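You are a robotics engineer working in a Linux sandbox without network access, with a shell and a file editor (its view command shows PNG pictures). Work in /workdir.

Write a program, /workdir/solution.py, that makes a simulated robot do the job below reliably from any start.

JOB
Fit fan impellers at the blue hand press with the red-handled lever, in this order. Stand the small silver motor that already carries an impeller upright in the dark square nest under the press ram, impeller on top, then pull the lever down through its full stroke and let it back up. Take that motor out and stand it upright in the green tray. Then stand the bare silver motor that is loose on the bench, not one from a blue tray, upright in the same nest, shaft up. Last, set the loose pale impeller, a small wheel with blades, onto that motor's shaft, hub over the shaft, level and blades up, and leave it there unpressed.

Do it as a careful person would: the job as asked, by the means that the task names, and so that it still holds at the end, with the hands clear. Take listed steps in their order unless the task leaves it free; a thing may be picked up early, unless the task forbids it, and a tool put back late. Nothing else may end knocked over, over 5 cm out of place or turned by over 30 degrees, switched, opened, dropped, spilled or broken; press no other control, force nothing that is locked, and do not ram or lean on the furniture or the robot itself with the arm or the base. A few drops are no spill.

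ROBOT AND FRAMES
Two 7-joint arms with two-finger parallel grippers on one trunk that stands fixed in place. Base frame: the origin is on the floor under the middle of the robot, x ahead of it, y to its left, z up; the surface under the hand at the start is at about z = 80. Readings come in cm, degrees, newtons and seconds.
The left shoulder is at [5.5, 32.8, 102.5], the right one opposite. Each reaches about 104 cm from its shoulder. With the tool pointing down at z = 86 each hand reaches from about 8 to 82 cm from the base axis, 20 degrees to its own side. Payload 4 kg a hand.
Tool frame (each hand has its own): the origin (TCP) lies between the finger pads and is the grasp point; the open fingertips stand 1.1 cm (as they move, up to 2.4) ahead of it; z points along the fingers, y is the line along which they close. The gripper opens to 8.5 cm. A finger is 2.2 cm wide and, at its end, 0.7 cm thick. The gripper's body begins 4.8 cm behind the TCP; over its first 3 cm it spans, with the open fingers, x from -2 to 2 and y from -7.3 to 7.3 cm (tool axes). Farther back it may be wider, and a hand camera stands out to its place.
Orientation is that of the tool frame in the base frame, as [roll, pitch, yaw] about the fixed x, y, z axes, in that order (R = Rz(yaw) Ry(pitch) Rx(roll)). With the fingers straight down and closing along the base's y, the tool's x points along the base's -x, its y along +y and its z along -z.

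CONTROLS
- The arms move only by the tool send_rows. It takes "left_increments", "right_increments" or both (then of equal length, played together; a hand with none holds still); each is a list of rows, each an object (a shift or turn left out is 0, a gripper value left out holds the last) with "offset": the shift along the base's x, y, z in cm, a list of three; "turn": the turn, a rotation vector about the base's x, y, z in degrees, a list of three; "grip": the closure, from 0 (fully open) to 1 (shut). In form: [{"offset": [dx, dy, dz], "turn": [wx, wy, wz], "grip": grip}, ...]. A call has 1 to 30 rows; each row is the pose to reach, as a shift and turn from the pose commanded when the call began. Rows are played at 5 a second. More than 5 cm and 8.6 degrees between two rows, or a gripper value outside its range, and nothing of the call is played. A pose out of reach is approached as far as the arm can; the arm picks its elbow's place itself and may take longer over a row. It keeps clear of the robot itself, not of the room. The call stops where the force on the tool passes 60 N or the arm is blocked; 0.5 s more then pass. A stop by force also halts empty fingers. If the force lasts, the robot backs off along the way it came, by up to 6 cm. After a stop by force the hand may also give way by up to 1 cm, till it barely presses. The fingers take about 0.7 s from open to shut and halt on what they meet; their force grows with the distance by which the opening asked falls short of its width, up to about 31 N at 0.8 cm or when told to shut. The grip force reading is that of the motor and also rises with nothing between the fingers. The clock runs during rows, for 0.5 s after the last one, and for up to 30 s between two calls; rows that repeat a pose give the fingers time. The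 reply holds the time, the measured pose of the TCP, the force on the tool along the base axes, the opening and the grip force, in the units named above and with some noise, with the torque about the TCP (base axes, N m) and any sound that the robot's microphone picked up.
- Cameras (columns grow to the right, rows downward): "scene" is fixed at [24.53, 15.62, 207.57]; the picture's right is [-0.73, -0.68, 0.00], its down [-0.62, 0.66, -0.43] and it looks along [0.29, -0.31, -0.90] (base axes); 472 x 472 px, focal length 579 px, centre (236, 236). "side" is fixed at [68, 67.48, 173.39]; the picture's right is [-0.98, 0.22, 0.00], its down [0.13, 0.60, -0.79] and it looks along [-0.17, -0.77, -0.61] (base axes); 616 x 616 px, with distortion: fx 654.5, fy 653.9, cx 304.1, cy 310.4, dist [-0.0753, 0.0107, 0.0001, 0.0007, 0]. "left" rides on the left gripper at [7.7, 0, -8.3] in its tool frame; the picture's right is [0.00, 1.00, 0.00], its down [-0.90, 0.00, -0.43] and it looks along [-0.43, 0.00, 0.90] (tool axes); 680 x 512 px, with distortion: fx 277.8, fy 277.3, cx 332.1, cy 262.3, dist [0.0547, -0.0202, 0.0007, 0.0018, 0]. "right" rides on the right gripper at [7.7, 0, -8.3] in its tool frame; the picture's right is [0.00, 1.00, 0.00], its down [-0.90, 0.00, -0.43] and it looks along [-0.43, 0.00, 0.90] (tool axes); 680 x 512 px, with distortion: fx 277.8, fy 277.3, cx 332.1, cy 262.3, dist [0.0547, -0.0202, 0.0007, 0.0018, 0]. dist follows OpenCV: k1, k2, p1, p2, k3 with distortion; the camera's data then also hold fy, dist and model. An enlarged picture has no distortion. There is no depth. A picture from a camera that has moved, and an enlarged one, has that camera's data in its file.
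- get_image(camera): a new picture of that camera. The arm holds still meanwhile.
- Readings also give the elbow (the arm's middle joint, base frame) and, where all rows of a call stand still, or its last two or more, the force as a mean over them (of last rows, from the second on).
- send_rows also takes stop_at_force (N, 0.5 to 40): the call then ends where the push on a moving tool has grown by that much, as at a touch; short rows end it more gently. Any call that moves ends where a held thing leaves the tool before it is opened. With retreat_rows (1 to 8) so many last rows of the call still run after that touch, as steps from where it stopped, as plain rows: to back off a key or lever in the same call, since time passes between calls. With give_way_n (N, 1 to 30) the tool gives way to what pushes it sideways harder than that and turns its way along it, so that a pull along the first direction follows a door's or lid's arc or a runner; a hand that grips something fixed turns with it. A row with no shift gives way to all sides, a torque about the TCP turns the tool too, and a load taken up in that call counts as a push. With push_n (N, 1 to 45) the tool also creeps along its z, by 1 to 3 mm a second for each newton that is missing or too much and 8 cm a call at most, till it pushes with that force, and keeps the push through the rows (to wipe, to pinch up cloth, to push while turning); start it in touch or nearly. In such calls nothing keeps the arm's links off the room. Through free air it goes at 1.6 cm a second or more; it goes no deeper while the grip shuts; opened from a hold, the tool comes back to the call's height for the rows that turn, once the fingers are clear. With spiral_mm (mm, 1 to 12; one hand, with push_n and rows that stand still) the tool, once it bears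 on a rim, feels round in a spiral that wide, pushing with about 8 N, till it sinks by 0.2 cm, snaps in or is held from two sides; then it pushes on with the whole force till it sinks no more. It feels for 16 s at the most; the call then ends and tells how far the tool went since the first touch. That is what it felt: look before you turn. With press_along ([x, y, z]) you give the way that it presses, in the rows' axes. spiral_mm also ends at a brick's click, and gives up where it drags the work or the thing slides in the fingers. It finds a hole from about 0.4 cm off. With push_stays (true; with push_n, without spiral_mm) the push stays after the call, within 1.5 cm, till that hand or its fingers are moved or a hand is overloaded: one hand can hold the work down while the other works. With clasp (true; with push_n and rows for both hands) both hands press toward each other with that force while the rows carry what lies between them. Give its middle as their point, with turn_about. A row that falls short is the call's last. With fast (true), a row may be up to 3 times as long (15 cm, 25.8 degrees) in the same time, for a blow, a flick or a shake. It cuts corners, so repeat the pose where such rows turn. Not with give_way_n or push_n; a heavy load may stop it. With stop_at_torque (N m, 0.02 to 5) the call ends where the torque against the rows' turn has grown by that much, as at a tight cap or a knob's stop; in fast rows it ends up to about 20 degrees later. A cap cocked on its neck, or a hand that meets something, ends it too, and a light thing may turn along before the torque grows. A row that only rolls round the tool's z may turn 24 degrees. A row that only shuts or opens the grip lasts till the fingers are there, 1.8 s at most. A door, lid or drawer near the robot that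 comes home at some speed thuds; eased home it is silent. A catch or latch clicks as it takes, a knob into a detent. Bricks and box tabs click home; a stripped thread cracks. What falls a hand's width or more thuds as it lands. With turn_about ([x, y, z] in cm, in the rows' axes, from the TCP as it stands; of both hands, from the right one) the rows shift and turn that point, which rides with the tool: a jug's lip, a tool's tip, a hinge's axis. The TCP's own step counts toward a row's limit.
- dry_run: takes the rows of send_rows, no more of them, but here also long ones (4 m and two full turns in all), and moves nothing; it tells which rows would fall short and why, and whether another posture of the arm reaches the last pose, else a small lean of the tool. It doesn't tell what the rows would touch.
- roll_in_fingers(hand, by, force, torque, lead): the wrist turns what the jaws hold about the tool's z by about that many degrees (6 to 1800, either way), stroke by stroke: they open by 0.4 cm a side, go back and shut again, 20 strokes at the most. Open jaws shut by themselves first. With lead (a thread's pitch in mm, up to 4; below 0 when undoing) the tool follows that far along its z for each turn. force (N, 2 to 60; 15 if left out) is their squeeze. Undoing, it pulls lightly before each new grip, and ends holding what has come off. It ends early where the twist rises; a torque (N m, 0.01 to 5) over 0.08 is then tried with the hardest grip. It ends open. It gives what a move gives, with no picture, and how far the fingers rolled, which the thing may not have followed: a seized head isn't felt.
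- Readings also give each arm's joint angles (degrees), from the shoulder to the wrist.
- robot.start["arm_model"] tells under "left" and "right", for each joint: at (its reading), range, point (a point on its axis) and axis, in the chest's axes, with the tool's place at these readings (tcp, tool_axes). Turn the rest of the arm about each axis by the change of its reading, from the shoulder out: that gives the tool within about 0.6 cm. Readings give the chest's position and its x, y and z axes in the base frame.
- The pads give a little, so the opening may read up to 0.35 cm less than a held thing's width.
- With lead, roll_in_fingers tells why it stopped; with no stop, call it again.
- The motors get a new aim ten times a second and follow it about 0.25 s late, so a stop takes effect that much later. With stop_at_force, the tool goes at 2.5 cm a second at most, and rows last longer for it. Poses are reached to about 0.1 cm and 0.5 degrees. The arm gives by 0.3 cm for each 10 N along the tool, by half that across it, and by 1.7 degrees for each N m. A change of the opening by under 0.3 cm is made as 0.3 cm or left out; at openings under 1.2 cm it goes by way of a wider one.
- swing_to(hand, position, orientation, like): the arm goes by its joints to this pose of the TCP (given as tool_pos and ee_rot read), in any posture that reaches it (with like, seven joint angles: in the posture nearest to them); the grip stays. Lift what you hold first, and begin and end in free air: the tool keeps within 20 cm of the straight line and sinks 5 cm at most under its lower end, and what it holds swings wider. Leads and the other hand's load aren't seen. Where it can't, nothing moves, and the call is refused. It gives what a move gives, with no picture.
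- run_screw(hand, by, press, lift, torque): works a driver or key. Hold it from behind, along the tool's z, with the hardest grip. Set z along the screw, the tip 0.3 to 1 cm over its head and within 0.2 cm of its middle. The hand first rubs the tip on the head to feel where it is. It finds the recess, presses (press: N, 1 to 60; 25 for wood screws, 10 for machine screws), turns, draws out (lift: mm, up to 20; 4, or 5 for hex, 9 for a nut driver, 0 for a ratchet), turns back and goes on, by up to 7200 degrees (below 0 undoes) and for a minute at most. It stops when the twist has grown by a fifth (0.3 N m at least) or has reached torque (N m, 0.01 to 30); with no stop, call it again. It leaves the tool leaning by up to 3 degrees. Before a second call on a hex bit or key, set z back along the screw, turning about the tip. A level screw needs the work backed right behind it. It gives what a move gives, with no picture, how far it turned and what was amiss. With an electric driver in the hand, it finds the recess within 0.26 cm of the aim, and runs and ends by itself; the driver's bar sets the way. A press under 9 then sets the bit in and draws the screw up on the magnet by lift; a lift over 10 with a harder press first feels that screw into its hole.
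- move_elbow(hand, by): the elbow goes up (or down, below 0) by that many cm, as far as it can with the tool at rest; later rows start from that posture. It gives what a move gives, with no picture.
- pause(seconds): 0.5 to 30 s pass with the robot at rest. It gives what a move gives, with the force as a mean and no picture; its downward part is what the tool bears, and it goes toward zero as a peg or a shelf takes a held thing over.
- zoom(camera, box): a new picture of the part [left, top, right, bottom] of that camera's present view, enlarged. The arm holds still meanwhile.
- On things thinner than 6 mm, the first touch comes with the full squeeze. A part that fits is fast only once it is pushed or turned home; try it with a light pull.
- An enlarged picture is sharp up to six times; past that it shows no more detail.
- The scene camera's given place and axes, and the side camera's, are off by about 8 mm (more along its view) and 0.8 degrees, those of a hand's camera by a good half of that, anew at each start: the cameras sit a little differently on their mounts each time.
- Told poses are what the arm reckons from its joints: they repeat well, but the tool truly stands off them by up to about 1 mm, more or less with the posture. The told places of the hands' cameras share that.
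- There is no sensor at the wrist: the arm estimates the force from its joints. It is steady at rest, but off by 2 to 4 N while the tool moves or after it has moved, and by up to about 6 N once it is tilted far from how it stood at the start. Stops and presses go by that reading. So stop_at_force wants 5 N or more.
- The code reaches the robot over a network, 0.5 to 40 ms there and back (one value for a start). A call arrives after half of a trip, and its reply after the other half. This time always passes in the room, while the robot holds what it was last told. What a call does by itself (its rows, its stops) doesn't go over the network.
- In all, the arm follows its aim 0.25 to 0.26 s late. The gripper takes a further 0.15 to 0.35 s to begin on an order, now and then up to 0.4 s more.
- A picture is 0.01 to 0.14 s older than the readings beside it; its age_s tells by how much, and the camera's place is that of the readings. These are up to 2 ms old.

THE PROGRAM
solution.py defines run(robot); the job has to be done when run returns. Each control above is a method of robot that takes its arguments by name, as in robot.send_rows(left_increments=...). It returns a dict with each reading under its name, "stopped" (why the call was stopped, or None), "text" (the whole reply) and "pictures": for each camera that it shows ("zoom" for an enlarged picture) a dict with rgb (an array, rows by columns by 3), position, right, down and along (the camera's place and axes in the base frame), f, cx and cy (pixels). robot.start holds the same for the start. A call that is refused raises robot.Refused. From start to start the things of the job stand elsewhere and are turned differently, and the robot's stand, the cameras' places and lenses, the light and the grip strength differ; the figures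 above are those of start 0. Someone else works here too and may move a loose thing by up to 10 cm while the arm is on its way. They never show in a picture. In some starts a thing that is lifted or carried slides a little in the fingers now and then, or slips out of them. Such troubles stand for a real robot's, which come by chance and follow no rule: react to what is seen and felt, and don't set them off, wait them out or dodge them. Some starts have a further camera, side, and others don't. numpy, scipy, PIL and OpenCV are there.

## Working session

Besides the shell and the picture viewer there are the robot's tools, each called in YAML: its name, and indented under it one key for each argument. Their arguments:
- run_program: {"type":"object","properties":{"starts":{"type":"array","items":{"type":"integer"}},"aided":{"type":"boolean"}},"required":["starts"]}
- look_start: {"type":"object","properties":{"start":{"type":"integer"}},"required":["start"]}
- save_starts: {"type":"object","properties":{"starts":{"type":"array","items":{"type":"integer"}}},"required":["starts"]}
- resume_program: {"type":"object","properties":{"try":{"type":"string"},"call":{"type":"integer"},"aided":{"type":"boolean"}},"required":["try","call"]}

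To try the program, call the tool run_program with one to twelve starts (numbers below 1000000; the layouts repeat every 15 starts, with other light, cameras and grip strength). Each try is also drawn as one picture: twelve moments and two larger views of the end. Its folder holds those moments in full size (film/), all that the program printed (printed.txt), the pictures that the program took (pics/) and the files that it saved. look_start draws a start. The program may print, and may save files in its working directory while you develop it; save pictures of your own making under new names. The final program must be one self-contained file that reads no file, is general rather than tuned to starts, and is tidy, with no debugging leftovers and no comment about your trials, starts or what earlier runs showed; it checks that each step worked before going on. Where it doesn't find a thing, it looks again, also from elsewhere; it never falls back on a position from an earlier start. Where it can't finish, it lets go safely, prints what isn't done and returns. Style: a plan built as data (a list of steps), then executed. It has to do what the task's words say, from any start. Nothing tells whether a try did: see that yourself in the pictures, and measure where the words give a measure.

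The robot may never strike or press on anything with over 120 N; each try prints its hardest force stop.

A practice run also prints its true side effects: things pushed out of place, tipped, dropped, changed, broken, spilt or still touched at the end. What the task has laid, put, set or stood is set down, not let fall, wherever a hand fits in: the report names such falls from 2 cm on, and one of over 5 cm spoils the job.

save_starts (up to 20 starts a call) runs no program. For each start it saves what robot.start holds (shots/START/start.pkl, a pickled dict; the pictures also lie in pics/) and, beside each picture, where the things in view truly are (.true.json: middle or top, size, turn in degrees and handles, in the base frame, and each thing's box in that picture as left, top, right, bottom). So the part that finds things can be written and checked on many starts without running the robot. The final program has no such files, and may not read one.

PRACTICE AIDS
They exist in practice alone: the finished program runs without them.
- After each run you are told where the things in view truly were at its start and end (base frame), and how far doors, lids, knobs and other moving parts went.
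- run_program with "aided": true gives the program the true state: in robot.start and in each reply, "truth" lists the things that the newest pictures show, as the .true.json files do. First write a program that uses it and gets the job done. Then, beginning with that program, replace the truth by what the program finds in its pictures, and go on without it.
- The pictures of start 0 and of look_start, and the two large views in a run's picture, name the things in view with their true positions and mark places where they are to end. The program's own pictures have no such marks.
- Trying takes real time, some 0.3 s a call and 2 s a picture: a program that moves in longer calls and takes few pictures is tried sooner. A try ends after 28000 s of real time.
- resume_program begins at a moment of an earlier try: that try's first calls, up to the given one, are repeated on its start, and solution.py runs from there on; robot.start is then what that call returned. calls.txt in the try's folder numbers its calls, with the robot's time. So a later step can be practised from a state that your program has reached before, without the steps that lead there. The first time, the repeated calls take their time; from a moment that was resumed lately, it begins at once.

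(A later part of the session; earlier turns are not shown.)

View /workdir/v/t.png

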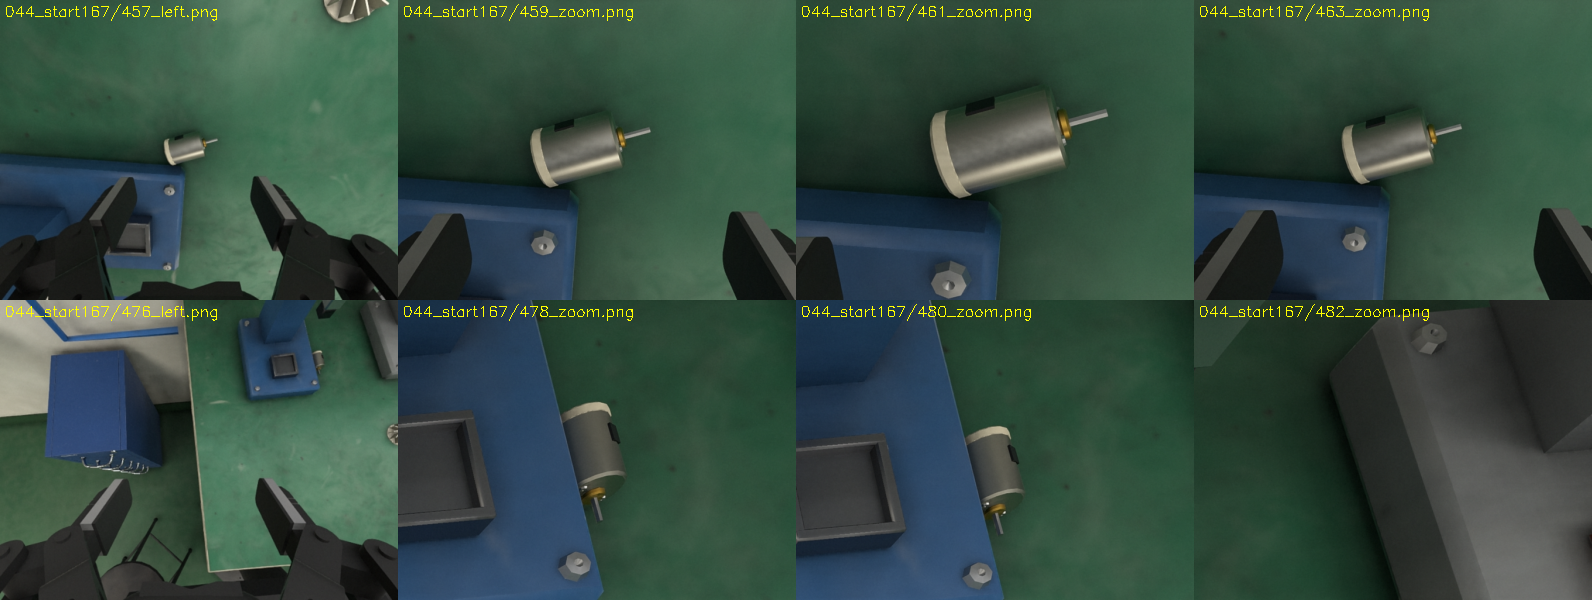

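```bash
cd /workdir && wc -l src/*.py && cat src/p5_job.py
```

```text
  118 src/p0_head.py
  159 src/p1_arm.py
  157 src/p2_parts.py
  243 src/p3a_fit.py
  101 src/p3b_models.py
  285 src/p3c_scene.py
  127 src/p4_plan.py
  647 src/p5_job.py
 1837 total
# --------------------------------------------------------------------------------------- the places

HOVER = 6.8  # how far over a grip the hand waits and looks


def with_headings(feet, yaws):
    """Spots (x, y, z, approach): each foot with each heading."""
    feet = np.reshape(feet, (-1, 3))
    return np.column_stack([np.repeat(feet, len(yaws), axis=0), np.tile(yaws, len(feet))])


class Place:
    """Where a part is to stand: the spots (x, y, z, approach) on offer, and whether a part sits there."""
    standoff, height = 0.0, 0.8  # how far before and above the spot the carrying ends
    tolerance = 0.25  # how far beside the spot a part may be let go
    grips = slice(None)  # which of a part's grips suit the place
    final = True  # whether a part is to stay there

    def missing(self, scene):
        """What the place consists of, if that is not known to be there."""
        return None

    def renew(self, scene, spot):
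        """The spot after a last look from close by; None if another has to be chosen."""
        return spot

    def viewpoint(self, scene, tool):
        """Where the hand goes from the pose in which it let go, to look at the result."""
        return tool + [0, 0, HOVER, 0]


class Nest(Place):
    grips = slice(1)

    def spots(self, scene):
        return with_headings(scene.press.at, scene.press.yaw + spaced(-35, 35, 5))

    def holds(self, scene, pose):
        offset = pose.at - scene.press.at
        return np.hypot(*offset[:2]) < 0.45 and abs(offset[2]) < 0.3 and pose.lean < 5

    def viewpoint(self, scene, tool=None):
        return BY_THE_BODY.tool(np.r_[scene.press.at + HOVER * UP, scene.press.yaw])


class Tray(Place):
    def missing(self, scene):
        return "green tray" if scene.tray is None else None

    def spots(self, scene):
        reach = TRAY_HALF - TRAY_WALL - 3.2
        feet = scene.tray.place(grid(spaced(-reach[0], reach[0], 1.4), spaced(-reach[1], reach[1], 1.6), [TRAY_FLOOR]))
        return with_headings(feet, spaced(-130, 40, 7.5))

    def holds(self, scene, pose):
        inside = scene.tray.local(pose.at)
        return np.all(np.abs(inside[:2]) < TRAY_HALF - TRAY_WALL - 1.2) and inside[2] < 1.0 and pose.lean < 6

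    def renew(self, scene, spot):
        before = scene.tray
        scene.check_tray(scene.picture())
        if scene.tray is None:
            raise Trouble("the tray is not where it was")
        return spot if scene.tray is before else None


class Shaft(Place):
    standoff, height, tolerance, grips = 8.0, -3.5, 0.035, slice(1)

    def missing(self, scene):
        return None if BARE in scene.parts and Nest().holds(scene, scene.parts[BARE]) else "motor in the nest"

    def spots(self, scene):
        return with_headings(scene.parts[BARE].place([0, 0, SHAFT_TIP]), scene.press.yaw + spaced(-8, 8, 4))

    def holds(self, scene, pose):
        offset = pose.at - scene.parts[BARE].place([0, 0, SHAFT_TIP])
        return np.hypot(*offset[:2]) < 0.3 and abs(offset[2]) < 0.4 and pose.lean < 6

    def renew(self, scene, spot):
        """Check that this look agrees with the steeper one from above: the hub has to bear on the shaft's thin tip."""
        seen, _ = scene.measure(BARE, scene.parts[BARE], [0.6, 0.6, 0.05, 0, 0, 0])
        if seen is None or np.linalg.norm((seen.at - scene.parts[BARE].at)[:2]) > 0.15:
            del scene.parts[BARE]
            raise Trouble("the bare motor is not where it was")
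        return spot

    def viewpoint(self, scene, tool):
        return tool + np.r_[2 * UP - 7 * heading(tool[3]), 0]


class OpenBench(Place):
    """Free bench near a point, from where a part can be taken with level fingers."""
    final = False

    def __init__(self, near):
        self.near = near

    def feet(self, scene, span):
        feet, room = grid(*(self.near[:2, None] + spaced(-span, span, 3)), [scene.level]), Room(scene)
        feet = feet[(room.leeway[cell_of(feet)] > 6) & (scene.ground(BARE, feet) == scene.level)]
        around = np.vstack([ring(radius, 0, 24) for radius in (2, 4, 6)])
        return feet[room.limits(np.column_stack([feet, np.zeros(len(feet))]), around, 1.0)[0] < scene.level]

    def spots(self, scene):
        return with_headings(self.feet(scene, 21), spaced(-180, 120, 20))


class Clearing(OpenBench):
    """Free bench where the hand can turn a fallen part up: across the arm's reach, so the wrist stays bent."""

    def __init__(self, near, kind, turn_up):
        super().__init__(near)
        self.kind, self.grips = kind, slice(1) if turn_up else slice(1, None)
        self.form = kind if turn_up else Fallen(kind.upright, kind.upright.repose[0])

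    def spots(self, scene):
        feet, room = self.feet(scene, 60), Room(scene, without=self.kind)
        first, last = self.form.grips[0], self.form.raised[1]
        outward = np.degrees(np.arctan2(*(feet - scene.arm.shoulder).T[1::-1]))
        spots = np.vstack([np.column_stack([feet, outward + side]) for side in (-95, -75, -55, 55, 75, 95)])
        for tilt in spaced(first.tilt, last.tilt, 15):
            spots = spots[scene.arm.slack(spots[:, :3] + 5 * UP, spots[:, 3], tilt) > 3]
        for grip in (first, last):
            spots = spots[room.clearance(grip.tool(spots), hand_cloud(grip.tilt, grip.opening), HOVER) >= 1]
        return spots


# ------------------------------------------------------------------------------------------ the job

MOST_LEAN = 27  # from which a motor that is let go still rocks back onto its foot
TRAVEL_HEIGHT, LEVER_TILT, LOOKOUT_TILT = 10.0, 87, 36
HOME = np.array([47.0, -7.0, 102.0, -45.0])  # free air in front of the machines, where the wrist changes its bend
LOOKOUTS = np.array([[[42, 26, 108, -5], [42, 2, 108, 0], [42, -22, 108, -15]],
                     [[36, -12, 108, -20], [36, 12, 108, -5], [36, 36, 108, 0]]], float)


class Job:
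    def __init__(self, robot):
        self.robot = robot
        self.arm = Arm(robot, "left")
        self.scene = Scene(robot, self.arm)
        self.nest_gauged = False  # whether the nest's height was measured on the motor in it
        self.dropped = None  # a part that has left the fingers, and is to be set down anew wherever it landed

    # Moving about

    @property
    def here(self):
        return np.r_[self.arm.position, self.arm.yaw]

    def follow(self, path, tilts, step):
        """Go along planned poses at an even pace, with a short rest at either end."""
        lengths = np.linalg.norm(np.diff(path, axis=0) * [1, 1, 1, 0.45], axis=1)
        along = np.r_[0, np.cumsum(lengths)]
        table = np.column_stack([path, np.linspace(*tilts, len(path))])
        marks = np.r_[0, spaced(0, along[-1], step), along[-1]]
        rows = np.column_stack([np.interp(marks, along, column) for column in table.T])
        self.arm.follow([(row[:3], tool_axes(*row[3:])) for row in rows], 1.05 * step)

    def gliding_way(self, start, goal, tilts, opening):
        cloud = np.vstack([hand_cloud(tilt, opening) for tilt in set(tilts)])
        lowest = max(self.scene.level + TRAVEL_HEIGHT, min(start[2], goal[2]))
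        return route(self.arm, Room(self.scene), start, goal, cloud, tilts[1], lowest)

    def glide(self, goal, tilt):
        """Take the empty hand to a pose (x, y, z, yaw), over the low things and round the tall ones, if it can."""
        tilts = (self.arm.tilt, tilt)
        if np.any(np.abs(self.here - goal) > [0.4, 0.4, 0.4, 1.5]) or abs(tilts[0] - tilt) > 1.5:
            path = self.gliding_way(self.here, goal, tilts, self.arm.opening)
            if path is None:
                return False
            self.follow(np.vstack([self.here, path, goal]), tilts, 3.5)
        self.arm.raise_elbow()
        return True

    def cross(self, goal, tilt):
        """Glide to a pose; if there is no way, draw back, and if need be change the tilt at home."""
        if not self.glide(goal, tilt):
            log("draw back")
            self.arm.feel_along(-3 * self.arm.axes[:, 2], 8)
            detour = [(HOME, max(self.arm.tilt, 0)), (HOME, max(tilt, 0)), (goal, tilt)]
            if not self.glide(goal, tilt) and not all(self.glide(*leg) for leg in detour):
                raise Trouble("no free way for the hand")

    def swing(self, goal, tilt):
        """Go by the joints into the posture for a pose; with the arm held high if the direct way is not free."""
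        first, last = self.arm.reading("joint angles"), self.arm.posture(goal, tilt)
        high = [np.r_[angles[0], 0, angles[2], 90, angles[4:]] for angles in (first, last)]
        room, hand = Room(self.scene), hand_cloud(0, self.arm.opening) @ tool_axes(0, 0)
        for postures in ([first, last], [first, *high, last]):
            way = np.vstack([np.linspace(*ends, 40) for ends in zip(postures, postures[1:])])
            if room.free(np.vstack([Pose(*self.arm.forward(angles)).place(hand) for angles in way])):
                for angles in postures[1:]:
                    self.arm.swing(angles)
                return
        raise Trouble("no free way to swing the arm")

    def travel(self, goal, tilt, opening):
        """Go to a pose, by way of home if the wrist has to bend the other way or a joint is wound up."""
        if opening < self.arm.opening - 0.3:
            self.arm.set_opening(opening)
        _, _, upper_twist, _, lower_twist, bend, _ = self.arm.reading("joint angles")
        wound = abs(upper_twist) > 110 or abs(lower_twist) > 135
        if wound or (bend > 0) != (tilt < STEEP) or (bend > 0) != (self.arm.tilt < STEEP):
            with suppress(FellShort):
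                if (bend > 0) != (self.arm.tilt < STEEP) and not wound:
                    raised = np.maximum(self.here, [-np.inf, -np.inf, self.scene.level + TRAVEL_HEIGHT, -np.inf])
                    self.cross(raised, 0 if bend > 0 else 70)
                self.cross(HOME, 0 if self.arm.tilt < STEEP else 70)
            self.swing(HOME, max(tilt, 0))
        self.cross(goal, tilt)
        if opening > self.arm.opening + 0.3:
            self.arm.set_opening(opening)

    # Looking

    def get_ready(self):
        """Turn the right arm aside, bring the left one into its working posture and look over the bench."""
        other = Arm(self.robot, "right")
        angles = other.reading("joint angles")
        wanted = -70 * np.sign(other.model_axes[0, 2])
        first = np.clip(angles[0] + wanted, *(other.limits[0] + [6, -6])) - angles[0]
        angles[0] += first
        angles[2] += (wanted - first) * np.sign(other.model_axes[0, 2] * other.model_axes[2, 2])
        other.swing(angles)
        self.arm.swing(self.arm.posture(LOOKOUTS[0, 0], LOOKOUT_TILT))
        self.survey()

    def survey(self):
        """Look over the bench from high up; from further places as long as something is missing."""
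        scene, pictures = self.scene, []
        if scene.clutter is not None:
            self.travel(LOOKOUTS[0, 0], LOOKOUT_TILT, FULL_OPENING)
            self.swing(LOOKOUTS[0, 0], LOOKOUT_TILT)
        for lookouts in LOOKOUTS:
            for lookout in lookouts:
                self.follow(np.array([self.here, lookout]), (LOOKOUT_TILT, LOOKOUT_TILT), 4.0)
                if scene.mounting is None:
                    scene.calibrate()
                if scene.mounting is not None:
                    pictures.append(scene.look())
            if scene.press is not None:
                if scene.clutter is None:
                    scene.find_press(pictures)
                scene.find_tray(pictures)
                scene.map_bench(pictures)
                if scene.tray is not None and len(scene.parts) == len(scene.loose):
                    return
        if scene.press is None:
            raise Trouble("the press is not to be seen")

    def find(self, kind, place):
        """Make sure that the part and its place are known; tells whether it is itself or has fallen over."""
        def missing():
            return place.missing(self.scene) if self.scene.form(kind) in self.scene.parts else kind.name

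        if missing():
            self.survey()
        if missing():
            raise Trouble(f"the {missing()} is not to be seen")
        return self.scene.form(kind)

    # Taking and setting down

    def rate(self, room, grip, poses, rise):
        """A cost for each hand pose: low with room round the fingers and the arm far from its limits."""
        slack = np.minimum(*(self.arm.slack(poses[:, :3] + up * UP, poses[:, 3], grip.tilt) for up in (0, rise)))
        clearance = room.clearance(poses, hand_cloud(grip.tilt, grip.opening), rise)
        cost = 15 / np.maximum(clearance, 0.01) + 2.5 * np.maximum(5 - slack, 0)
        return np.where((clearance > 0) & (slack > 0), cost, np.inf)

    def carrying_way(self, room, kind, grip, start, spot, place):
        """The way for a held part; it is first drawn back if it stands against something, or saves a high lift."""
        goal = grip.tool(spot) - place.standoff * np.r_[heading(spot[3]), 0] + [0, 0, place.height, 0]
        gap = grip.slide + 0.2
        cloud = hand_cloud(grip.tilt, grip.width, kind, grip, sag=gap - 1)
        best, least = None, np.inf
        for back in (0, 3.5):
            path = route(self.arm, room, start - back * np.r_[heading(start[3]), 0], goal, cloud, grip.tilt,
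                         lowest=self.scene.level + grip.up + gap, leeway=11)
            if path is not None and path[0, 2] + back / 3 < least:
                best, least = np.vstack([np.r_[start[:2], path[0, 2], start[3]], path]), path[0, 2] + back / 3
        return best

    def pair(self, kind, grip, starts, costs, place):
        """Of the hand poses to start from and the place's spots, the best two that have a way between them."""
        room, spots = Room(self.scene, without=kind), place.spots(self.scene)
        spots[:, 3] = grip.approach(spots[:, 3])
        costs = (costs[:, None] + np.linalg.norm((starts[:, None] - spots) * [0.3, 0.3, 0, 0.12], axis=-1)
                 + self.rate(room, grip, grip.tool(spots), 1.0 if place.standoff else HOVER))
        for _ in range(5):
            if not np.isfinite(costs).any():
                break
            start, spot = np.unravel_index(costs.argmin(), costs.shape)
            if self.carrying_way(room, kind, grip, starts[start], spots[spot], place) is not None:
                return starts[start], spots[spot]
            alike = np.abs(starts[:, 3] - starts[start, 3]) < 20, np.abs(spots[:, 3] - spots[spot, 3]) < 20
            costs[np.ix_(*alike)] = np.inf
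        return None

    def choose(self, kind, place):
        """The grip, the direction to take the part from, and the spot to set it on."""
        room, part, press = Room(self.scene, without=kind), self.scene.parts[kind], self.scene.press
< truncated lines 315-349 >
...    return grip, seen, spot
        raise Trouble(f"the {kind.name} does not stay put")

    def take(self, kind, grip, yaw):
        """From hovering, sink round the part and close the fingers on it."""
        part = self.scene.parts[kind]
        position, axes = grip.tool(np.r_[part.at, yaw])[:3], tool_axes(yaw, grip.tilt)
        self.arm.follow([(position + (HOVER - 1) * UP, axes)], 1.0)
        if self.arm.send([(position + height * UP, axes) for height in spaced(HOVER - 1.4, 0, 0.45)], stop_at_force=9):
            raise Trouble("the fingers met something on their way down")
        self.arm.set_opening(0)
        log("TAKEN", kind.name, grip.tilt, grip.up, self.arm.opening)
        self.scene.load, self.dropped = Load(kind, grip, self.arm.pose.relative(part)), None
        self.scene.loose.remove(kind)
        del self.scene.parts[kind]
        if not self.holding():
            raise Trouble(f"the fingers did not close on the {kind.name}")

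    def holding(self):
        width = self.scene.load.grip.width if self.scene.load else np.nan
        return max(width - 0.65, width / 2) < self.arm.opening < width + 0.35

    def in_hand(self):
        """The pose of the held part, as the camera shows it."""
        kind, tool = self.scene.load.kind, self.arm.pose
        if not self.holding():
            raise Trouble(f"the {kind.name} has left the fingers")
        if self.scene.load.grip.blind or kind.fallen:
            return tool.carry(self.scene.load.pose)
        pose, _ = self.scene.measure_held()
        if pose is None:
            raise Trouble(f"the {kind.name} is not seen in the fingers")
        self.scene.load.pose = tool.relative(pose)
        return pose

    def carry(self, place, spot=None):
        """Bring the held part close to a spot of the place, choosing another if need be."""
        kind, grip = self.scene.load.kind, self.scene.load.grip
        for _ in range(3):
            if spot is None:
                spot = (self.pair(kind, grip, self.here[None], np.zeros(1), place) or (None, None))[1]
            path = None if spot is None else self.carrying_way(Room(self.scene), kind, grip, self.here, spot, place)
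            if path is not None:
                self.follow(np.vstack([self.here, path]), (grip.tilt, grip.tilt), 1.8)
                spot = place.renew(self.scene, spot)
                if spot is not None:
                    return spot
            spot = None
        raise Trouble(f"no free way to carry the {kind.name}")

    def set_down(self, place, spot):
        """Level the held part, bring its foot over the spot, lower it until it bears and let go."""
        kind, grip, arm = self.scene.load.kind, self.scene.load.grip, self.arm
        held = self.in_hand()
        for _ in range(3):
            if held.lean > MOST_LEAN and place.final:
                raise Trouble(f"the {kind.name} hangs askew in the fingers")
            levelling = turn(np.degrees(np.cross(held.axes[:, 2], UP)) * (1.5 < held.lean < 6))
            axes, target = levelling @ arm.axes, spot[:3] + levelling @ (arm.position - held.at)
            low = 2.0 if kind.fallen else 0.5 + kind.bulk[0][0] * np.sin(np.radians(held.lean))
            over = max(arm.position[2] - target[2], low + 0.3) * UP
            way = np.r_[arm.position[:2], target[2]] + over, target + over, target + low * UP
            arm.follow([(position, axes) for position in way], 1.0)
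            held = self.in_hand()
            log("  off", held.at - spot[:3])
            if np.linalg.norm(held.at - spot[:3] - low * UP) < 0.25:
                break
        miss = (held.at - spot[:3]) * [1, 1, 0]
        for left in reversed(range(6)):
            if not arm.lower_to_touch(low + 0.8, -0.8 * miss):
                raise Trouble(f"the {kind.name} met nothing to stand on")
            miss = (arm.pose.carry(self.scene.load.pose).at - spot[:3]) * [1, 1, 0]
            log("  touch", arm.pose.carry(self.scene.load.pose).at - spot[:3], arm.reading("force"))
            if np.linalg.norm(miss) < place.tolerance or not left:
                break
            arm.shift(low * UP)
        if held.lean > 6:
            arm.set_opening(grip.width + 0.4)
            arm.follow([(grip.tool(np.r_[spot[:3], arm.yaw])[:3] - 0.1 * UP, arm.axes)], 0.15)
        self.let_go()
        self.scene.parts[kind] = standing(spot[:3], spot[3] - (grip.turn or 0))

    def let_go(self):
        log("LETGO")
        self.arm.set_opening(self.scene.load.grip.opening)
        self.scene.loose.append(self.scene.load.kind)
        self.scene.load = None

    def turn_up(self, spot):
        """Turn the hand up with a fallen part in it, keeping that part just off the bench."""
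        kind, (raised, grip) = self.scene.load.kind, self.scene.load.kind.raised
        points, start, waypoints = self.scene.load.pose.place(np.vstack(kind.solids)), self.arm.position, []
        goal = grip.tool(spot)[:3]
        for part in spaced(0, 1, 1 / 14):
            axes = tool_axes(spot[3], kind.grips[0].tilt + part * (grip.tilt - kind.grips[0].tilt))
            height = spot[2] + 1.2 - (points @ axes[2]).min()
            waypoints.append((np.r_[(start + part * (goal - start))[:2], height], axes))
        self.arm.follow(waypoints, 3.0)
        self.scene.load = Load(raised, grip, Pose(goal, axes).relative(standing(spot[:3], spot[3])))

    def put(self, kind, place):
        """Move a part to a place, and look that it sits there."""
        plan = self.approach(kind, place)
        if plan is None:
            return
        grip, yaw, spot = plan
        self.take(kind, grip, yaw)
        spot = self.carry(place, spot)
        if kind.fallen and grip is kind.grips[0]:
            self.turn_up(spot)
            kind, grip = kind.raised
        self.set_down(place, spot)
        try:
            viewpoint = place.viewpoint(self.scene, grip.tool(spot))
            self.arm.follow([(np.r_[self.here[:2], viewpoint[2]], tool_axes(spot[3], grip.tilt))], 0.6)
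            self.cross(viewpoint, grip.tilt)
        except Trouble:
            del self.scene.parts[kind]
            raise
        picture = self.scene.look(closely=kind)
        if isinstance(place, Tray):
            self.scene.check_tray(picture)
        if place.final and not self.sits(kind, place):
            raise Trouble(f"the {kind.name} does not sit right")

    def move(self, kind, place):
        """Put a part in its place: first stand it up if it has fallen; go by the open bench if it is hemmed in."""
        for _ in range(8):
            form = self.find(kind, place)
            if self.sits(kind, place):
                return
            near = self.scene.parts[form].at
            if form.fallen:
                targets = Clearing(near, form, turn_up=True), Clearing(near, form, turn_up=False)
            else:
                targets = place, OpenBench(near)
            for target in targets:
                with suppress(NoWay):
                    self.put(form, target)
                    break
            else:
                self.survey()
                raise Trouble(f"no free way to take the {form.name} and set it down")
        raise Trouble(f"the {kind.name} does not come to stand")

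    # The lever

    def lever_pose(self, angle, aim):
        """The hand as a fork round the handle, pointing along aim, with the lever pulled by that angle."""
        elevation = np.radians(LEVER_REST + angle)
        handle = self.scene.press.axes @ [np.cos(elevation), 0, np.sin(elevation)]
        closing = unit(np.cross(aim, handle))
        position = self.scene.press.place(LEVER_PIVOT) + LEVER_GRIP * handle - 0.5 * aim
        return position, np.column_stack([np.cross(closing, aim), closing, aim])

    def lever_angle(self, aim):
        x, _, z = self.scene.press.local(self.arm.position + 0.5 * aim) - LEVER_PIVOT
        return np.degrees(np.arctan2(z, x)) % 360 - LEVER_REST

    def pull_lever(self):
        """Pull the lever to its stop with the fingers loosely round the handle, and guide it back."""
        def slack(yaw):
            aim = pointing(yaw, LEVER_TILT)
            positions = [self.lever_pose(angle, aim)[0] for angle in (0, 35, 70, 106)]
            return self.arm.slack(np.array(positions + [positions[0] - 21 * aim]), yaw, LEVER_TILT).min()

        yaw = max(self.scene.press.yaw + spaced(-30, -60, 5), key=slack)
        aim = pointing(yaw, LEVER_TILT)
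        position, axes = self.lever_pose(0, aim)
        self.travel(np.r_[position - 21 * aim, yaw], LEVER_TILT, 6.5)
        self.arm.follow([(position - 7 * aim, axes)], 2.5)
        if self.arm.send([(position - gap * aim, axes) for gap in spaced(6.5, 0, 0.5)], stop_at_force=10):
            raise Trouble("the fingers met something beside the handle")
        self.arm.set_opening(3.4)

        def sweep(first, last):
            poses = [self.lever_pose(angle, aim) for angle in spaced(first, last, 3 if last < 90 else 0.75)[1:]]
            return self.arm.send(poses, origin=self.lever_pose(first, aim))

        angle, reached, at_stop = 0, 0, False
        for goal in [87, *range(99, 120, 3)]:
            if sweep(angle, goal):
                angle = self.lever_angle(aim)
                break
            gained, angle, reached = self.lever_angle(aim) - reached, goal, self.lever_angle(aim)
            force = np.linalg.norm(self.arm.reading("force"))
            log("lever", goal, reached, force)
            at_stop = reached > LEVER_STROKE - 1.5 and gained < 1.2 or reached > LEVER_STROKE + 2.5
            if at_stop or force > 48:
                break
        sweep(angle, 80)
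        sweep(80, 0)
        self.arm.set_opening(6.5)
        self.arm.follow([(position - 7 * aim, axes), (position - 21 * aim, tool_axes(yaw, LEVER_TILT))], 2.5)
        if reached < LEVER_STROKE - 1.5:
            raise Trouble("the lever did not go through its stroke")

    def measure_in_nest(self, kind):
        self.travel(Nest().viewpoint(self.scene), BY_THE_BODY.tilt, kind.grips[0].opening)
        return self.scene.measure(kind, self.scene.parts[kind])[0]

    def sight_shaft(self):
        """Measure the bare motor in the nest from above, unless the impeller hides it."""
        pose = self.measure_in_nest(BARE)
        if pose is not None and self.scene.plausible(BARE, pose):
            self.scene.parts[BARE] = self.scene.grounded(BARE, pose)
        if not self.sits(BARE, Nest()):
            raise Trouble("the bare motor has shifted in the nest")

    def wheel_in_nest(self):
        """How much higher than an unpressed one the impeller in the nest seems."""
        pose = self.measure_in_nest(FITTED)
        if pose is None or np.linalg.norm(pose.at - self.scene.press.at) > 1:
            del self.scene.parts[FITTED]
            raise Trouble("the motor is not seen in the nest")
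        log("wheel height", self.scene.above_ground(FITTED, pose))
        return self.scene.above_ground(FITTED, pose)

    def press_impeller(self):
        """Work the lever, and look that the impeller went down the shaft."""
        if not self.nest_gauged:
            self.scene.press.at[2] += self.wheel_in_nest()
            self.nest_gauged = True
        self.pull_lever()
        if self.wheel_in_nest() > (PRESSED.wheel - FITTED.wheel) / 2:
            raise Trouble("the impeller was not pressed on")
        self.scene.parts[PRESSED] = self.scene.parts.pop(FITTED)
        self.scene.loose[self.scene.loose.index(FITTED)] = PRESSED

    # Getting clear

    def stand_clear(self):
        """Lift the empty hand over the low things and draw it back a little, as far as the arm allows."""
        goal = np.r_[self.here[:2], max(self.here[2], self.scene.level + TRAVEL_HEIGHT + 1), self.here[3]]
        goals = goal - np.outer([4, 2, 0], np.r_[heading(goal[3]), 0])
        slack = self.arm.slack(goals[:, :3], goal[3], self.arm.tilt)
        self.cross(goals[np.minimum(slack, 1).argmax()], self.arm.tilt)

    def recover(self):
        """After trouble: stand what is still held on the bench, get clear and look again."""
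        if self.holding():
            with suppress(Exception):
                bench = OpenBench(self.arm.position)
                self.set_down(bench, self.carry(bench))
        if self.holding():
            with suppress(self.robot.Refused):
                self.arm.lower_to_touch(self.arm.position[2] - self.scene.level - 1.5)
        if self.scene.load is not None:
            self.dropped, self.scene.lost_at = self.scene.load.kind.upright, self.arm.position
            self.let_go()
        if self.scene.clutter is not None:
            self.stand_clear()
            self.scene.parts = {kind: pose for kind, pose in self.scene.parts.items() if not kind.fallen}
            self.scene.look()


# ----------------------------------------------------------------------------------------- the plan

@dataclass(frozen=True)
class Step:
    """One step of the job; the steps that it builds on, so many before it, are run again before a new attempt."""
    words: str
    action: Callable
    arguments: tuple = ()
    builds_on: int = 0


PLAN = [
    Step("look over the bench", Job.get_ready),
    Step("stand the motor that carries an impeller in the nest", Job.move, (FITTED, Nest())),
    Step("pull the lever through its stroke and let it back up", Job.press_impeller, builds_on=1),
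    Step("stand that motor in the green tray", Job.move, (PRESSED, Tray())),
    Step("stand the bare motor in the nest", Job.move, (BARE, Nest())),
    Step("measure where its shaft stands", Job.sight_shaft, builds_on=1),
    Step("set the loose impeller on that shaft", Job.move, (WHEEL, Shaft()), builds_on=2),
    Step("take the hand away", Job.stand_clear),
]
ATTEMPTS = 8


def attempt(job, steps):
    """Carry out the steps and tell whether all went well; whatever goes wrong, end with the hand empty and clear."""
    try:
        for step in steps:
            step.action(job, *step.arguments)
        return True
    except Exception as trouble:
        print(f"Trouble while trying to {step.words}: {trouble}.")
        log("TROUBLE", repr(trouble), job.here, job.arm.tilt, job.arm.opening, [f"{f.name}:{f.lineno}" for f in __import__("traceback").extract_tb(trouble.__traceback__)][1:])
    try:
        job.recover()
    except Exception as trouble:
        print(f"Trouble while getting clear: {trouble}.")
        log("TROUBLE clear", repr(trouble), [f"{f.name}:{f.lineno}" for f in __import__("traceback").extract_tb(trouble.__traceback__)][1:])
    return False


def run(robot):
    job = Job(robot)
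    LOG.job = job
    for number, step in enumerate(PLAN):
        again = PLAN[number - step.builds_on:number + 1]
        if not any(attempt(job, again if count else [step]) for count in range(ATTEMPTS)):
            print("Not done: " + "; ".join(each.words for each in PLAN[number:]) + ".")
            return
        log("DONE", step.words)
    print("The job is done.")
```

```bash
cd /workdir && cat src/p4_plan.py
```

```text
# ---------------------------------------------------------------------------------- finding the way

MARGINS = (1.5, 1.0, 0.6, 0.25)
TALL = 45.0  # the height that is assumed for the press with its lever, and for unknown things
MOVED_AT_MOST = 10.0  # how far someone else may have shifted a thing


def hand_cloud(tilt, opening, held=None, grip=None, sag=0.0):
    """Points on the hand, the wrist and what is held, from the TCP: ahead, to the left, up."""
    tip, inner, knuckle = pad_tip(opening), opening / 2, 4.6 + 0.32 * opening
    points = [grid([-1.1, 1.1], [inner, inner + 0.75], spaced(tip - 3.75, tip, 1.0))]
    sides = [-1, 1] if tilt < STEEP else [-1]
    for z in spaced(tip - 3.2, -7.8, 1.0):
        outer = np.interp(-z, [3.2 - tip, 4.8], [inner + 1.4, knuckle])
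        across = spaced(0 if z < -4.8 else inner, outer, 1.2)
        points.append(grid(np.multiply(sides, 1.95 if z < -3 else 1.35), across, [z]))
    for z in np.r_[spaced(-7.8, -20, 1.3), -23, -26]:
        body = ring(3.8 if z > -12.5 else 4.7, z, 16)
        points.append(body if tilt < STEEP or z < -18 else body[body[:, 0] < 0.01])
    points.append(grid([-5.4], [0, 1.3, 2.6], spaced(-12.2, -8.5, 1.3)))
    points += [grid([6.4, 9.8], [0, 1.5], [-11.4, -8.2]), grid([7.6], [0, 4.5], [-15, -12.6])]
    points = np.vstack(points)
    points = np.unique(np.vstack([points, points * [1, -1, 1]]).round(3), axis=0) @ tool_axes(0, tilt).T
    wrist = np.vstack([ring(4, -6.5, 6), ring(7.5, -2, 20), ring(7.5, 15, 20)]) - WRIST_TO_TCP * pointing(0, tilt)
    points = np.vstack([points, wrist])
    if held:
        body = np.vstack(held.solids) @ turn((grip.turn or 0) * UP) + [grip.back, 0, -grip.up]
        points = np.vstack([points, body, body - sag * UP])
    return points


class Room:
    """Maps of how high things stand on the bench and how low they hang over it."""

    def __init__(self, scene, without=None):
        self.level, self.open_bench = scene.level, scene.bench & ~scene.clutter
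        self.floor = np.full(MAP_SHAPE, -np.inf, np.float32)
        self.ceiling = np.full(MAP_SHAPE, np.inf, np.float32)
        self.parts, self.grown = {kind: pose for kind, pose in scene.parts.items() if kind != without}, {}
        solids = [scene.press.place(rectangle(*box)) for box in PRESS_STANDING]
        solids += [scene.press.place(rectangle(-NEST_OUTER, NEST_OUTER, -NEST_OUTER, NEST_OUTER, NEST_RIM))]
        if scene.tray is not None:
            solids += [scene.tray.place(wall) for wall in tray_walls(TRAY_HEIGHT)]
        elif scene.former_tray is not None:
            x, y = TRAY_HALF + MOVED_AT_MOST
            solids += [scene.former_tray.place(rectangle(-x, x, -y, y, TRAY_HEIGHT))]
        solids += [pose.place(solid) for kind, pose in self.parts.items() for solid in kind.solids]
        for solid in sorted(solids, key=lambda points: points[:, 2].max()):
            draw(self.floor, solid, solid[:, 2].max())
        for box in reversed(PRESS_HANGING):
            solid = scene.press.place(rectangle(*box))
            draw(self.ceiling, solid, solid[0, 2])
        self.floor[scene.clutter] = self.level + TALL

    @cached_property
    def leeway(self):
        """How far each place is from the bench's edge, unknown things and what hangs low; parts count less."""
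        from_parts = [np.linalg.norm((MAP_POINTS - pose.at)[..., :2], axis=-1) + 5 for pose in self.parts.values()]
        return np.min([ndimage.distance_transform_edt(self.open_bench & np.isinf(self.ceiling)) * CELL, *from_parts], 0)

    def free(self, points):
        """Whether all the points keep well away from everything."""
        tops = np.where(np.isfinite(self.ceiling), self.level + TALL, np.maximum(self.floor, self.level))
        return np.all(points[:, 2] > cv2.dilate(tops.astype(np.float32), disc(2.0))[cell_of(points)] + 1.5)

    def limits(self, poses, cloud, margin):
        """Lowest and highest TCP height at each pose that keeps this far beside everything."""
        if margin not in self.grown:
            self.grown[margin] = cv2.dilate(self.floor, disc(margin)), cv2.erode(self.ceiling, disc(margin))
        floor, ceiling = self.grown[margin]
        yaw = np.radians(poses[..., 3:]).astype(np.float32)
        ahead, left, up = cloud.T.astype(np.float32)
        cells = ((poses[..., :2] - MAP_CORNER) / CELL + 0.5).astype(np.float32)
        row = cells[..., :1] + (np.cos(yaw) * ahead - np.sin(yaw) * left) / CELL
        column = cells[..., 1:] + (np.sin(yaw) * ahead + np.cos(yaw) * left) / CELL
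        cell = (np.clip(row, 0, MAP_SHAPE[0] - 1).astype(np.int32) * MAP_SHAPE[1]
                + np.clip(column, 0, MAP_SHAPE[1] - 1).astype(np.int32))
        return (floor.ravel()[cell] - up).max(-1), (ceiling.ravel()[cell] - up).min(-1)

    def clearance(self, poses, cloud, rise):
        """The widest margin with which the hand can stand at each pose and rise from it; 0 if none."""
        best = np.zeros(len(poses))
        for margin in reversed(MARGINS):
            low, high = self.limits(poses, cloud, margin)
            best[(low + min(margin, 0.35) <= poses[:, 2]) & (poses[:, 2] + rise + 0.5 <= high)] = margin
        return best * (poses[:, 2] + cloud[:, 2].min() > self.level + 0.1)


def route(arm, room, start, goal, cloud, tilt, lowest, leeway=0.0):
    """A curve of poses (x, y, z, yaw) from over the start to over the goal, short and low.

    Carrying low keeps a slip from becoming a fall, and leeway leaves room to pick the part up again.
    Curves with two free control points are compared; each gets the least height that clears what
    is under the hand.
    """
    def curves(controls, count):
        t = np.linspace(0, 1, count)[:, None]
        return (start + t * (goal - start) + 3 * t * (1 - t) ** 2 * controls[:, :1]
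                + 3 * t ** 2 * (1 - t) * controls[:, 1:])

    def lifted(paths, margin):
        low, high = room.limits(paths, cloud, margin)
        low = ndimage.maximum_filter1d(np.maximum(low + 1.0, lowest), 2, axis=1)
        low[:, [0, -1]] = np.maximum(low[:, [0, -1]], [start[2], goal[2]])
        steps = np.linalg.norm(np.diff(paths, axis=1) * [1, 1, 0, 0.2], axis=-1)
        along = np.cumsum(np.pad(steps, ((0, 0), (1, 0))), axis=1)
        paths[..., 2] = (low[:, None] - np.abs(along[:, None] - along[..., None])).max(-1)
        slack = arm.slack(paths[..., :3], paths[..., 3], tilt)
        cramped = np.maximum(2 - slack, 0) + 0.4 * np.maximum(leeway - room.leeway[cell_of(paths)], 0)
        cost = np.sum(steps * (1 + 0.7 * (paths[..., 2] - lowest) + cramped)[:, 1:], axis=1)
        allowed = np.minimum(slack[:, [0, -1]].min(axis=1, keepdims=True) - 0.5, 0)
        blocked = (paths[..., 2] > np.minimum(high - 0.5, max(lowest + 20, start[2], goal[2]))) | (slack < allowed)
        return np.where(blocked.any(axis=1), np.inf, cost)

    random = np.random.default_rng(0)
    for margin in MARGINS:
        controls = random.normal(size=(300, 2, 4)) * [20, 20, 0, 40] * np.linspace(0, 1, 300)[:, None, None]
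        costs = lifted(curves(controls, 24), margin)
        nearby = controls[costs.argmin()] + random.normal(size=(100, 2, 4)) * [3, 3, 0, 8]
        controls, costs = np.vstack([controls, nearby]), np.r_[costs, lifted(curves(nearby, 24), margin)]
        paths = curves(controls[np.argsort(costs)[:12]], 100)
        costs = lifted(paths, margin)
        if np.isfinite(costs.min()):
            return paths[costs.argmin()]
    return None
```

```bash
cd /workdir && sed -n 185,240p src/p5_job.py && cat src/p2_parts.py
```

```text
    def swing(self, goal, tilt):
        """Go by the joints into the posture for a pose; with the arm held high if the direct way is not free."""
        first, last = self.arm.reading("joint angles"), self.arm.posture(goal, tilt)
        high = [np.r_[angles[0], 0, angles[2], 90, angles[4:]] for angles in (first, last)]
        room, hand = Room(self.scene), hand_cloud(0, self.arm.opening) @ tool_axes(0, 0)
        for postures in ([first, last], [first, *high, last]):
            way = np.vstack([np.linspace(*ends, 40) for ends in zip(postures, postures[1:])])
            if room.free(np.vstack([Pose(*self.arm.forward(angles)).place(hand) for angles in way])):
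                for angles in postures[1:]:
                    self.arm.swing(angles)
                return
        raise Trouble("no free way to swing the arm")

    def travel(self, goal, tilt, opening):
        """Go to a pose, by way of home if the wrist has to bend the other way or a joint is wound up."""
        if opening < self.arm.opening - 0.3:
            self.arm.set_opening(opening)
        _, _, upper_twist, _, lower_twist, bend, _ = self.arm.reading("joint angles")
        wound = abs(upper_twist) > 110 or abs(lower_twist) > 135
        if wound or (bend > 0) != (tilt < STEEP) or (bend > 0) != (self.arm.tilt < STEEP):
            with suppress(FellShort):
                if (bend > 0) != (self.arm.tilt < STEEP) and not wound:
                    raised = np.maximum(self.here, [-np.inf, -np.inf, self.scene.level + TRAVEL_HEIGHT, -np.inf])
                    self.cross(raised, 0 if bend > 0 else 70)
                self.cross(HOME, 0 if self.arm.tilt < STEEP else 70)
            self.swing(HOME, max(tilt, 0))
        self.cross(goal, tilt)
        if opening > self.arm.opening + 0.3:
            self.arm.set_opening(opening)

    # Looking

    def get_ready(self):
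        """Turn the right arm aside, bring the left one into its working posture and look over the bench."""
        other = Arm(self.robot, "right")
        angles = other.reading("joint angles")
        wanted = -70 * np.sign(other.model_axes[0, 2])
        first = np.clip(angles[0] + wanted, *(other.limits[0] + [6, -6])) - angles[0]
        angles[0] += first
        angles[2] += (wanted - first) * np.sign(other.model_axes[0, 2] * other.model_axes[2, 2])
        other.swing(angles)
        self.arm.swing(self.arm.posture(LOOKOUTS[0, 0], LOOKOUT_TILT))
        self.survey()

    def survey(self):
        """Look over the bench from high up; from further places as long as something is missing."""
        scene, pictures = self.scene, []
        if scene.clutter is not None:
            self.travel(LOOKOUTS[0, 0], LOOKOUT_TILT, FULL_OPENING)
            self.swing(LOOKOUTS[0, 0], LOOKOUT_TILT)
        for lookouts in LOOKOUTS:
            for lookout in lookouts:
                self.follow(np.array([self.here, lookout]), (LOOKOUT_TILT, LOOKOUT_TILT), 4.0)
                if scene.mounting is None:
                    scene.calibrate()
# ---------------------------------------------------------------------------------------- the parts

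def pad_tip(opening):
    """How far the fingertips stand ahead of the TCP; they swing forward as they close."""
    return np.sqrt(32.5 - (opening / 2 - 0.6) ** 2) - 3.28


@dataclass(frozen=True)
class Grip:
    """How a part is taken: the hand's tilt, the TCP's place from the part's foot, the openings."""
    tilt: float
    back: float
    up: float
    opening: float
    width: float
    blind: bool = False  # whether the part cannot be measured in the shut fingers
    turn: float | None = None  # the hand's heading from the part's, where that matters
    slide: float = 2.3  # how far the part can sink in the fingers and still be held

    def tool(self, spots):
        """Hand poses (x, y, z, yaw) for a part whose foot and approach are given in the same form."""
        spots = np.asarray(spots, float)
        yaw = np.radians(spots[..., 3])
        return spots + np.stack([-self.back * np.cos(yaw), -self.back * np.sin(yaw), self.up + 0 * yaw, 0 * yaw], -1)

    def approach(self, yaw):
        """The hand's heading for a part that has this one."""
        return (yaw + (self.turn or 0) + 210) % 360 - 210


@dataclass(frozen=True, eq=False)
class Kind:
    """A loose part as it stands upright."""
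    name: str
    bulk: tuple  # cylinders: radius, bottom, top
    wheel: float | None  # the height of its impeller
    repose: tuple  # the angles by which its axis can rise when it has fallen over on level ground
    grips: tuple
    fallen, rise, rest = False, 90, standing([0, 0, 0])

    @property
    def upright(self):
        return self

    @property
    def middle(self):
        return self.bulk[-1][2] / 2 * UP

    @cached_property
    def solids(self):
        return [turned([(radius, bottom), (radius, top)], 16) for radius, bottom, top in self.bulk]


@dataclass(frozen=True)
class Fallen:
    """A part that has fallen over, from the ground under its middle; its top points along x and rises by an angle."""
    upright: Kind
    rise: float
    fallen = True

    @property
    def name(self):
        return f"fallen {self.upright.name}"

    @cached_property
    def rest(self):
        """The frame of the upright part."""
        axes = turn([0, 90 - self.rise, 0])
        lowest = (np.vstack(self.upright.solids) @ axes[2]).min()
        return Pose(np.array([-axes[0] @ self.upright.middle, 0, -lowest]), axes)

    @cached_property
    def solids(self):
        return [self.rest.place(solid) for solid in self.upright.solids]

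    @property
    def raised(self):
        """What it is, and how it is held, once the hand has turned it up; an overturned impeller takes two turns."""
        if self.upright is not WHEEL:
            return self.upright, LOW_ON_THE_BODY
        return (WHEEL, WHEEL.grips[0]) if self.rise > -45 else (Fallen(WHEEL, 0), ON_EDGE)

    def handles(self, side, tilt):
        """Where a hand with this heading and tilt can pinch it: the height, the width and the angle off square.

        The motor with the loose impeller is never taken by its ends: the fingers would press the impeller on.
        """
        part, (along, across, _) = self.upright, heading(side)
        skew = np.degrees(np.arcsin(abs(across) * np.cos(np.radians(self.rise))))
        tilt_to_axis = tilt + (90 - self.rise) * along
        if skew < 46 and (part is BARE or part is not WHEEL and tilt_to_axis >= LOW_ON_THE_BODY.tilt):
            yield MOTOR_BODY / 2, 2 * MOTOR_RADIUS, skew
        if skew < 46 and (part is WHEEL or part is not BARE and tilt_to_axis < 130):
            yield part.wheel + 0.45, 2 * WHEEL_RADIUS, skew
        if skew > 54 and part is not FITTED:
            yield part.middle[2], 2 * part.middle[2] + 0.3, 90 - skew

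    @cached_property
    def grips(self):
        """The grip with which the hand can turn it up, then those that only serve to move it, best first."""
        form, last = self.raised
        x, _, z = self.rest.place(form.rest.local([-last.back, 0, last.up]))
        first = Grip(last.tilt - form.rise + self.rise, -x, z, last.width + 1.8, last.width, True, 0)
        if self.rise == -90:
            return replace(first, turn=None), *WHEEL.grips
        rated = []
        for side, tilt, lift in product(spaced(-180, 165, 15), (66, 25, 0, 71, 75, 36), spaced(0, 2, 0.5)):
            for height, width, skew in self.handles(side, tilt):
                (ahead, _, down), tip = pointing(0, tilt) * [1, 1, -1], pad_tip(width)
                handle, below = self.rest.place([0, 0, height]), tip * down + 1.1 * ahead
                back = (tip - 1.15) * ahead - handle @ heading(side)
                up = max(handle[2] + (tip - 1.15) * down, below + 0.3) + lift
                opening = min(width + 1.8 + skew / 25, FULL_OPENING)
                if up - below < handle[2] + (0.2 if width > 6 else -0.4):
                    rated.append((skew + 10 * lift, Grip(tilt, back, up, opening, width, True, side)))
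        return first, *(grip for _, grip in sorted(rated, key=lambda each: each[0]))


MOTOR_RADIUS, MOTOR_BODY, SHAFT_TIP = 1.4, 3.8, 5.3
WHEEL_RADIUS, WHEEL_HEIGHT, BLADE_PITCH = 2.6, 1.55, 360 / 11
BY_THE_BODY = Grip(tilt=70, back=1.35, up=2.7, opening=6.4, width=2.8, slide=1.8)
LOW_ON_THE_BODY = Grip(tilt=64, back=1.45, up=2.3, opening=6.4, width=2.8)
ON_EDGE = Grip(tilt=66, back=1.7, up=3.0, opening=6.8, width=5.2, blind=True, turn=0)

FITTED = Kind("motor with the loose impeller", ((MOTOR_RADIUS, 0, 4.7), (WHEEL_RADIUS, 4.7, 6.3)), 4.7, (14,),
              (BY_THE_BODY, Grip(tilt=70, back=0.7, up=5.7, opening=6.6, width=5.2)))
PRESSED = Kind("pressed motor", ((MOTOR_RADIUS, 0, 4.2), (WHEEL_RADIUS, 4.2, 5.8)), 4.2, (16,),
               (Grip(tilt=70, back=1.35, up=2.55, opening=6.4, width=2.8, slide=1.8),
                Grip(tilt=70, back=0.7, up=5.0, opening=6.6, width=5.2)))
BARE = Kind("bare motor", ((MOTOR_RADIUS, 0, SHAFT_TIP),), None, (0,),
            (Grip(tilt=70, back=1.1, up=2.75, opening=5.4, width=2.8),
             Grip(tilt=70, back=1.2, up=5.95, opening=3.6, width=0.3, blind=True)))
WHEEL = Kind("impeller", ((WHEEL_RADIUS, 0, WHEEL_HEIGHT),), 0.0, (-90, 0),
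             (Grip(tilt=66, back=0.7, up=2.05, opening=6.8, width=5.2, slide=1.5),
              Grip(tilt=0, back=0.0, up=2.5, opening=6.6, width=5.2),
              Grip(tilt=25, back=0.3, up=2.6, opening=6.6, width=5.2)))

# The press, from the middle of the nest's floor: x toward its column, y to the left.
NEST_HEIGHT, NEST_HALF, NEST_OUTER, NEST_RIM = 3.8, 2.13, 2.65, 0.5
PLATE = (-6.1, 14.85, -8.0, 8.0, -0.8)  # front, back, right, left, top
PRESS_STANDING = (PLATE, (6.5, 15.0, -3.7, 3.7, 40.0))
PRESS_HANGING = ((-1.5, 1.5, -1.5, 1.5, 11.3), (-3.2, 12.0, -3.7, 3.7, 16.5), (0.5, 12.0, -8.0, 0.0, 18.5))
LEVER_PIVOT, LEVER_REST, LEVER_STROKE, LEVER_GRIP = np.array([3.0, -6.0, 21.1]), 72.9, 100.0, 20.5

TRAY_HALF, TRAY_WALL, TRAY_HEIGHT, TRAY_FLOOR = np.array([12.4, 8.9]), 0.8, 2.9, 0.4


def rectangle(front, back, right, left, height=0.0):
    return np.array([[front, right, height], [back, right, height], [back, left, height], [front, left, height]])


def tray_walls(height):
    (x, y), wall = TRAY_HALF, TRAY_WALL
    return [rectangle(*wall_box, height) for wall_box in
            ((-x, x, -y, wall - y), (-x, x, y - wall, y), (-x, wall - x, -y, y), (x - wall, x, -y, y))]
```

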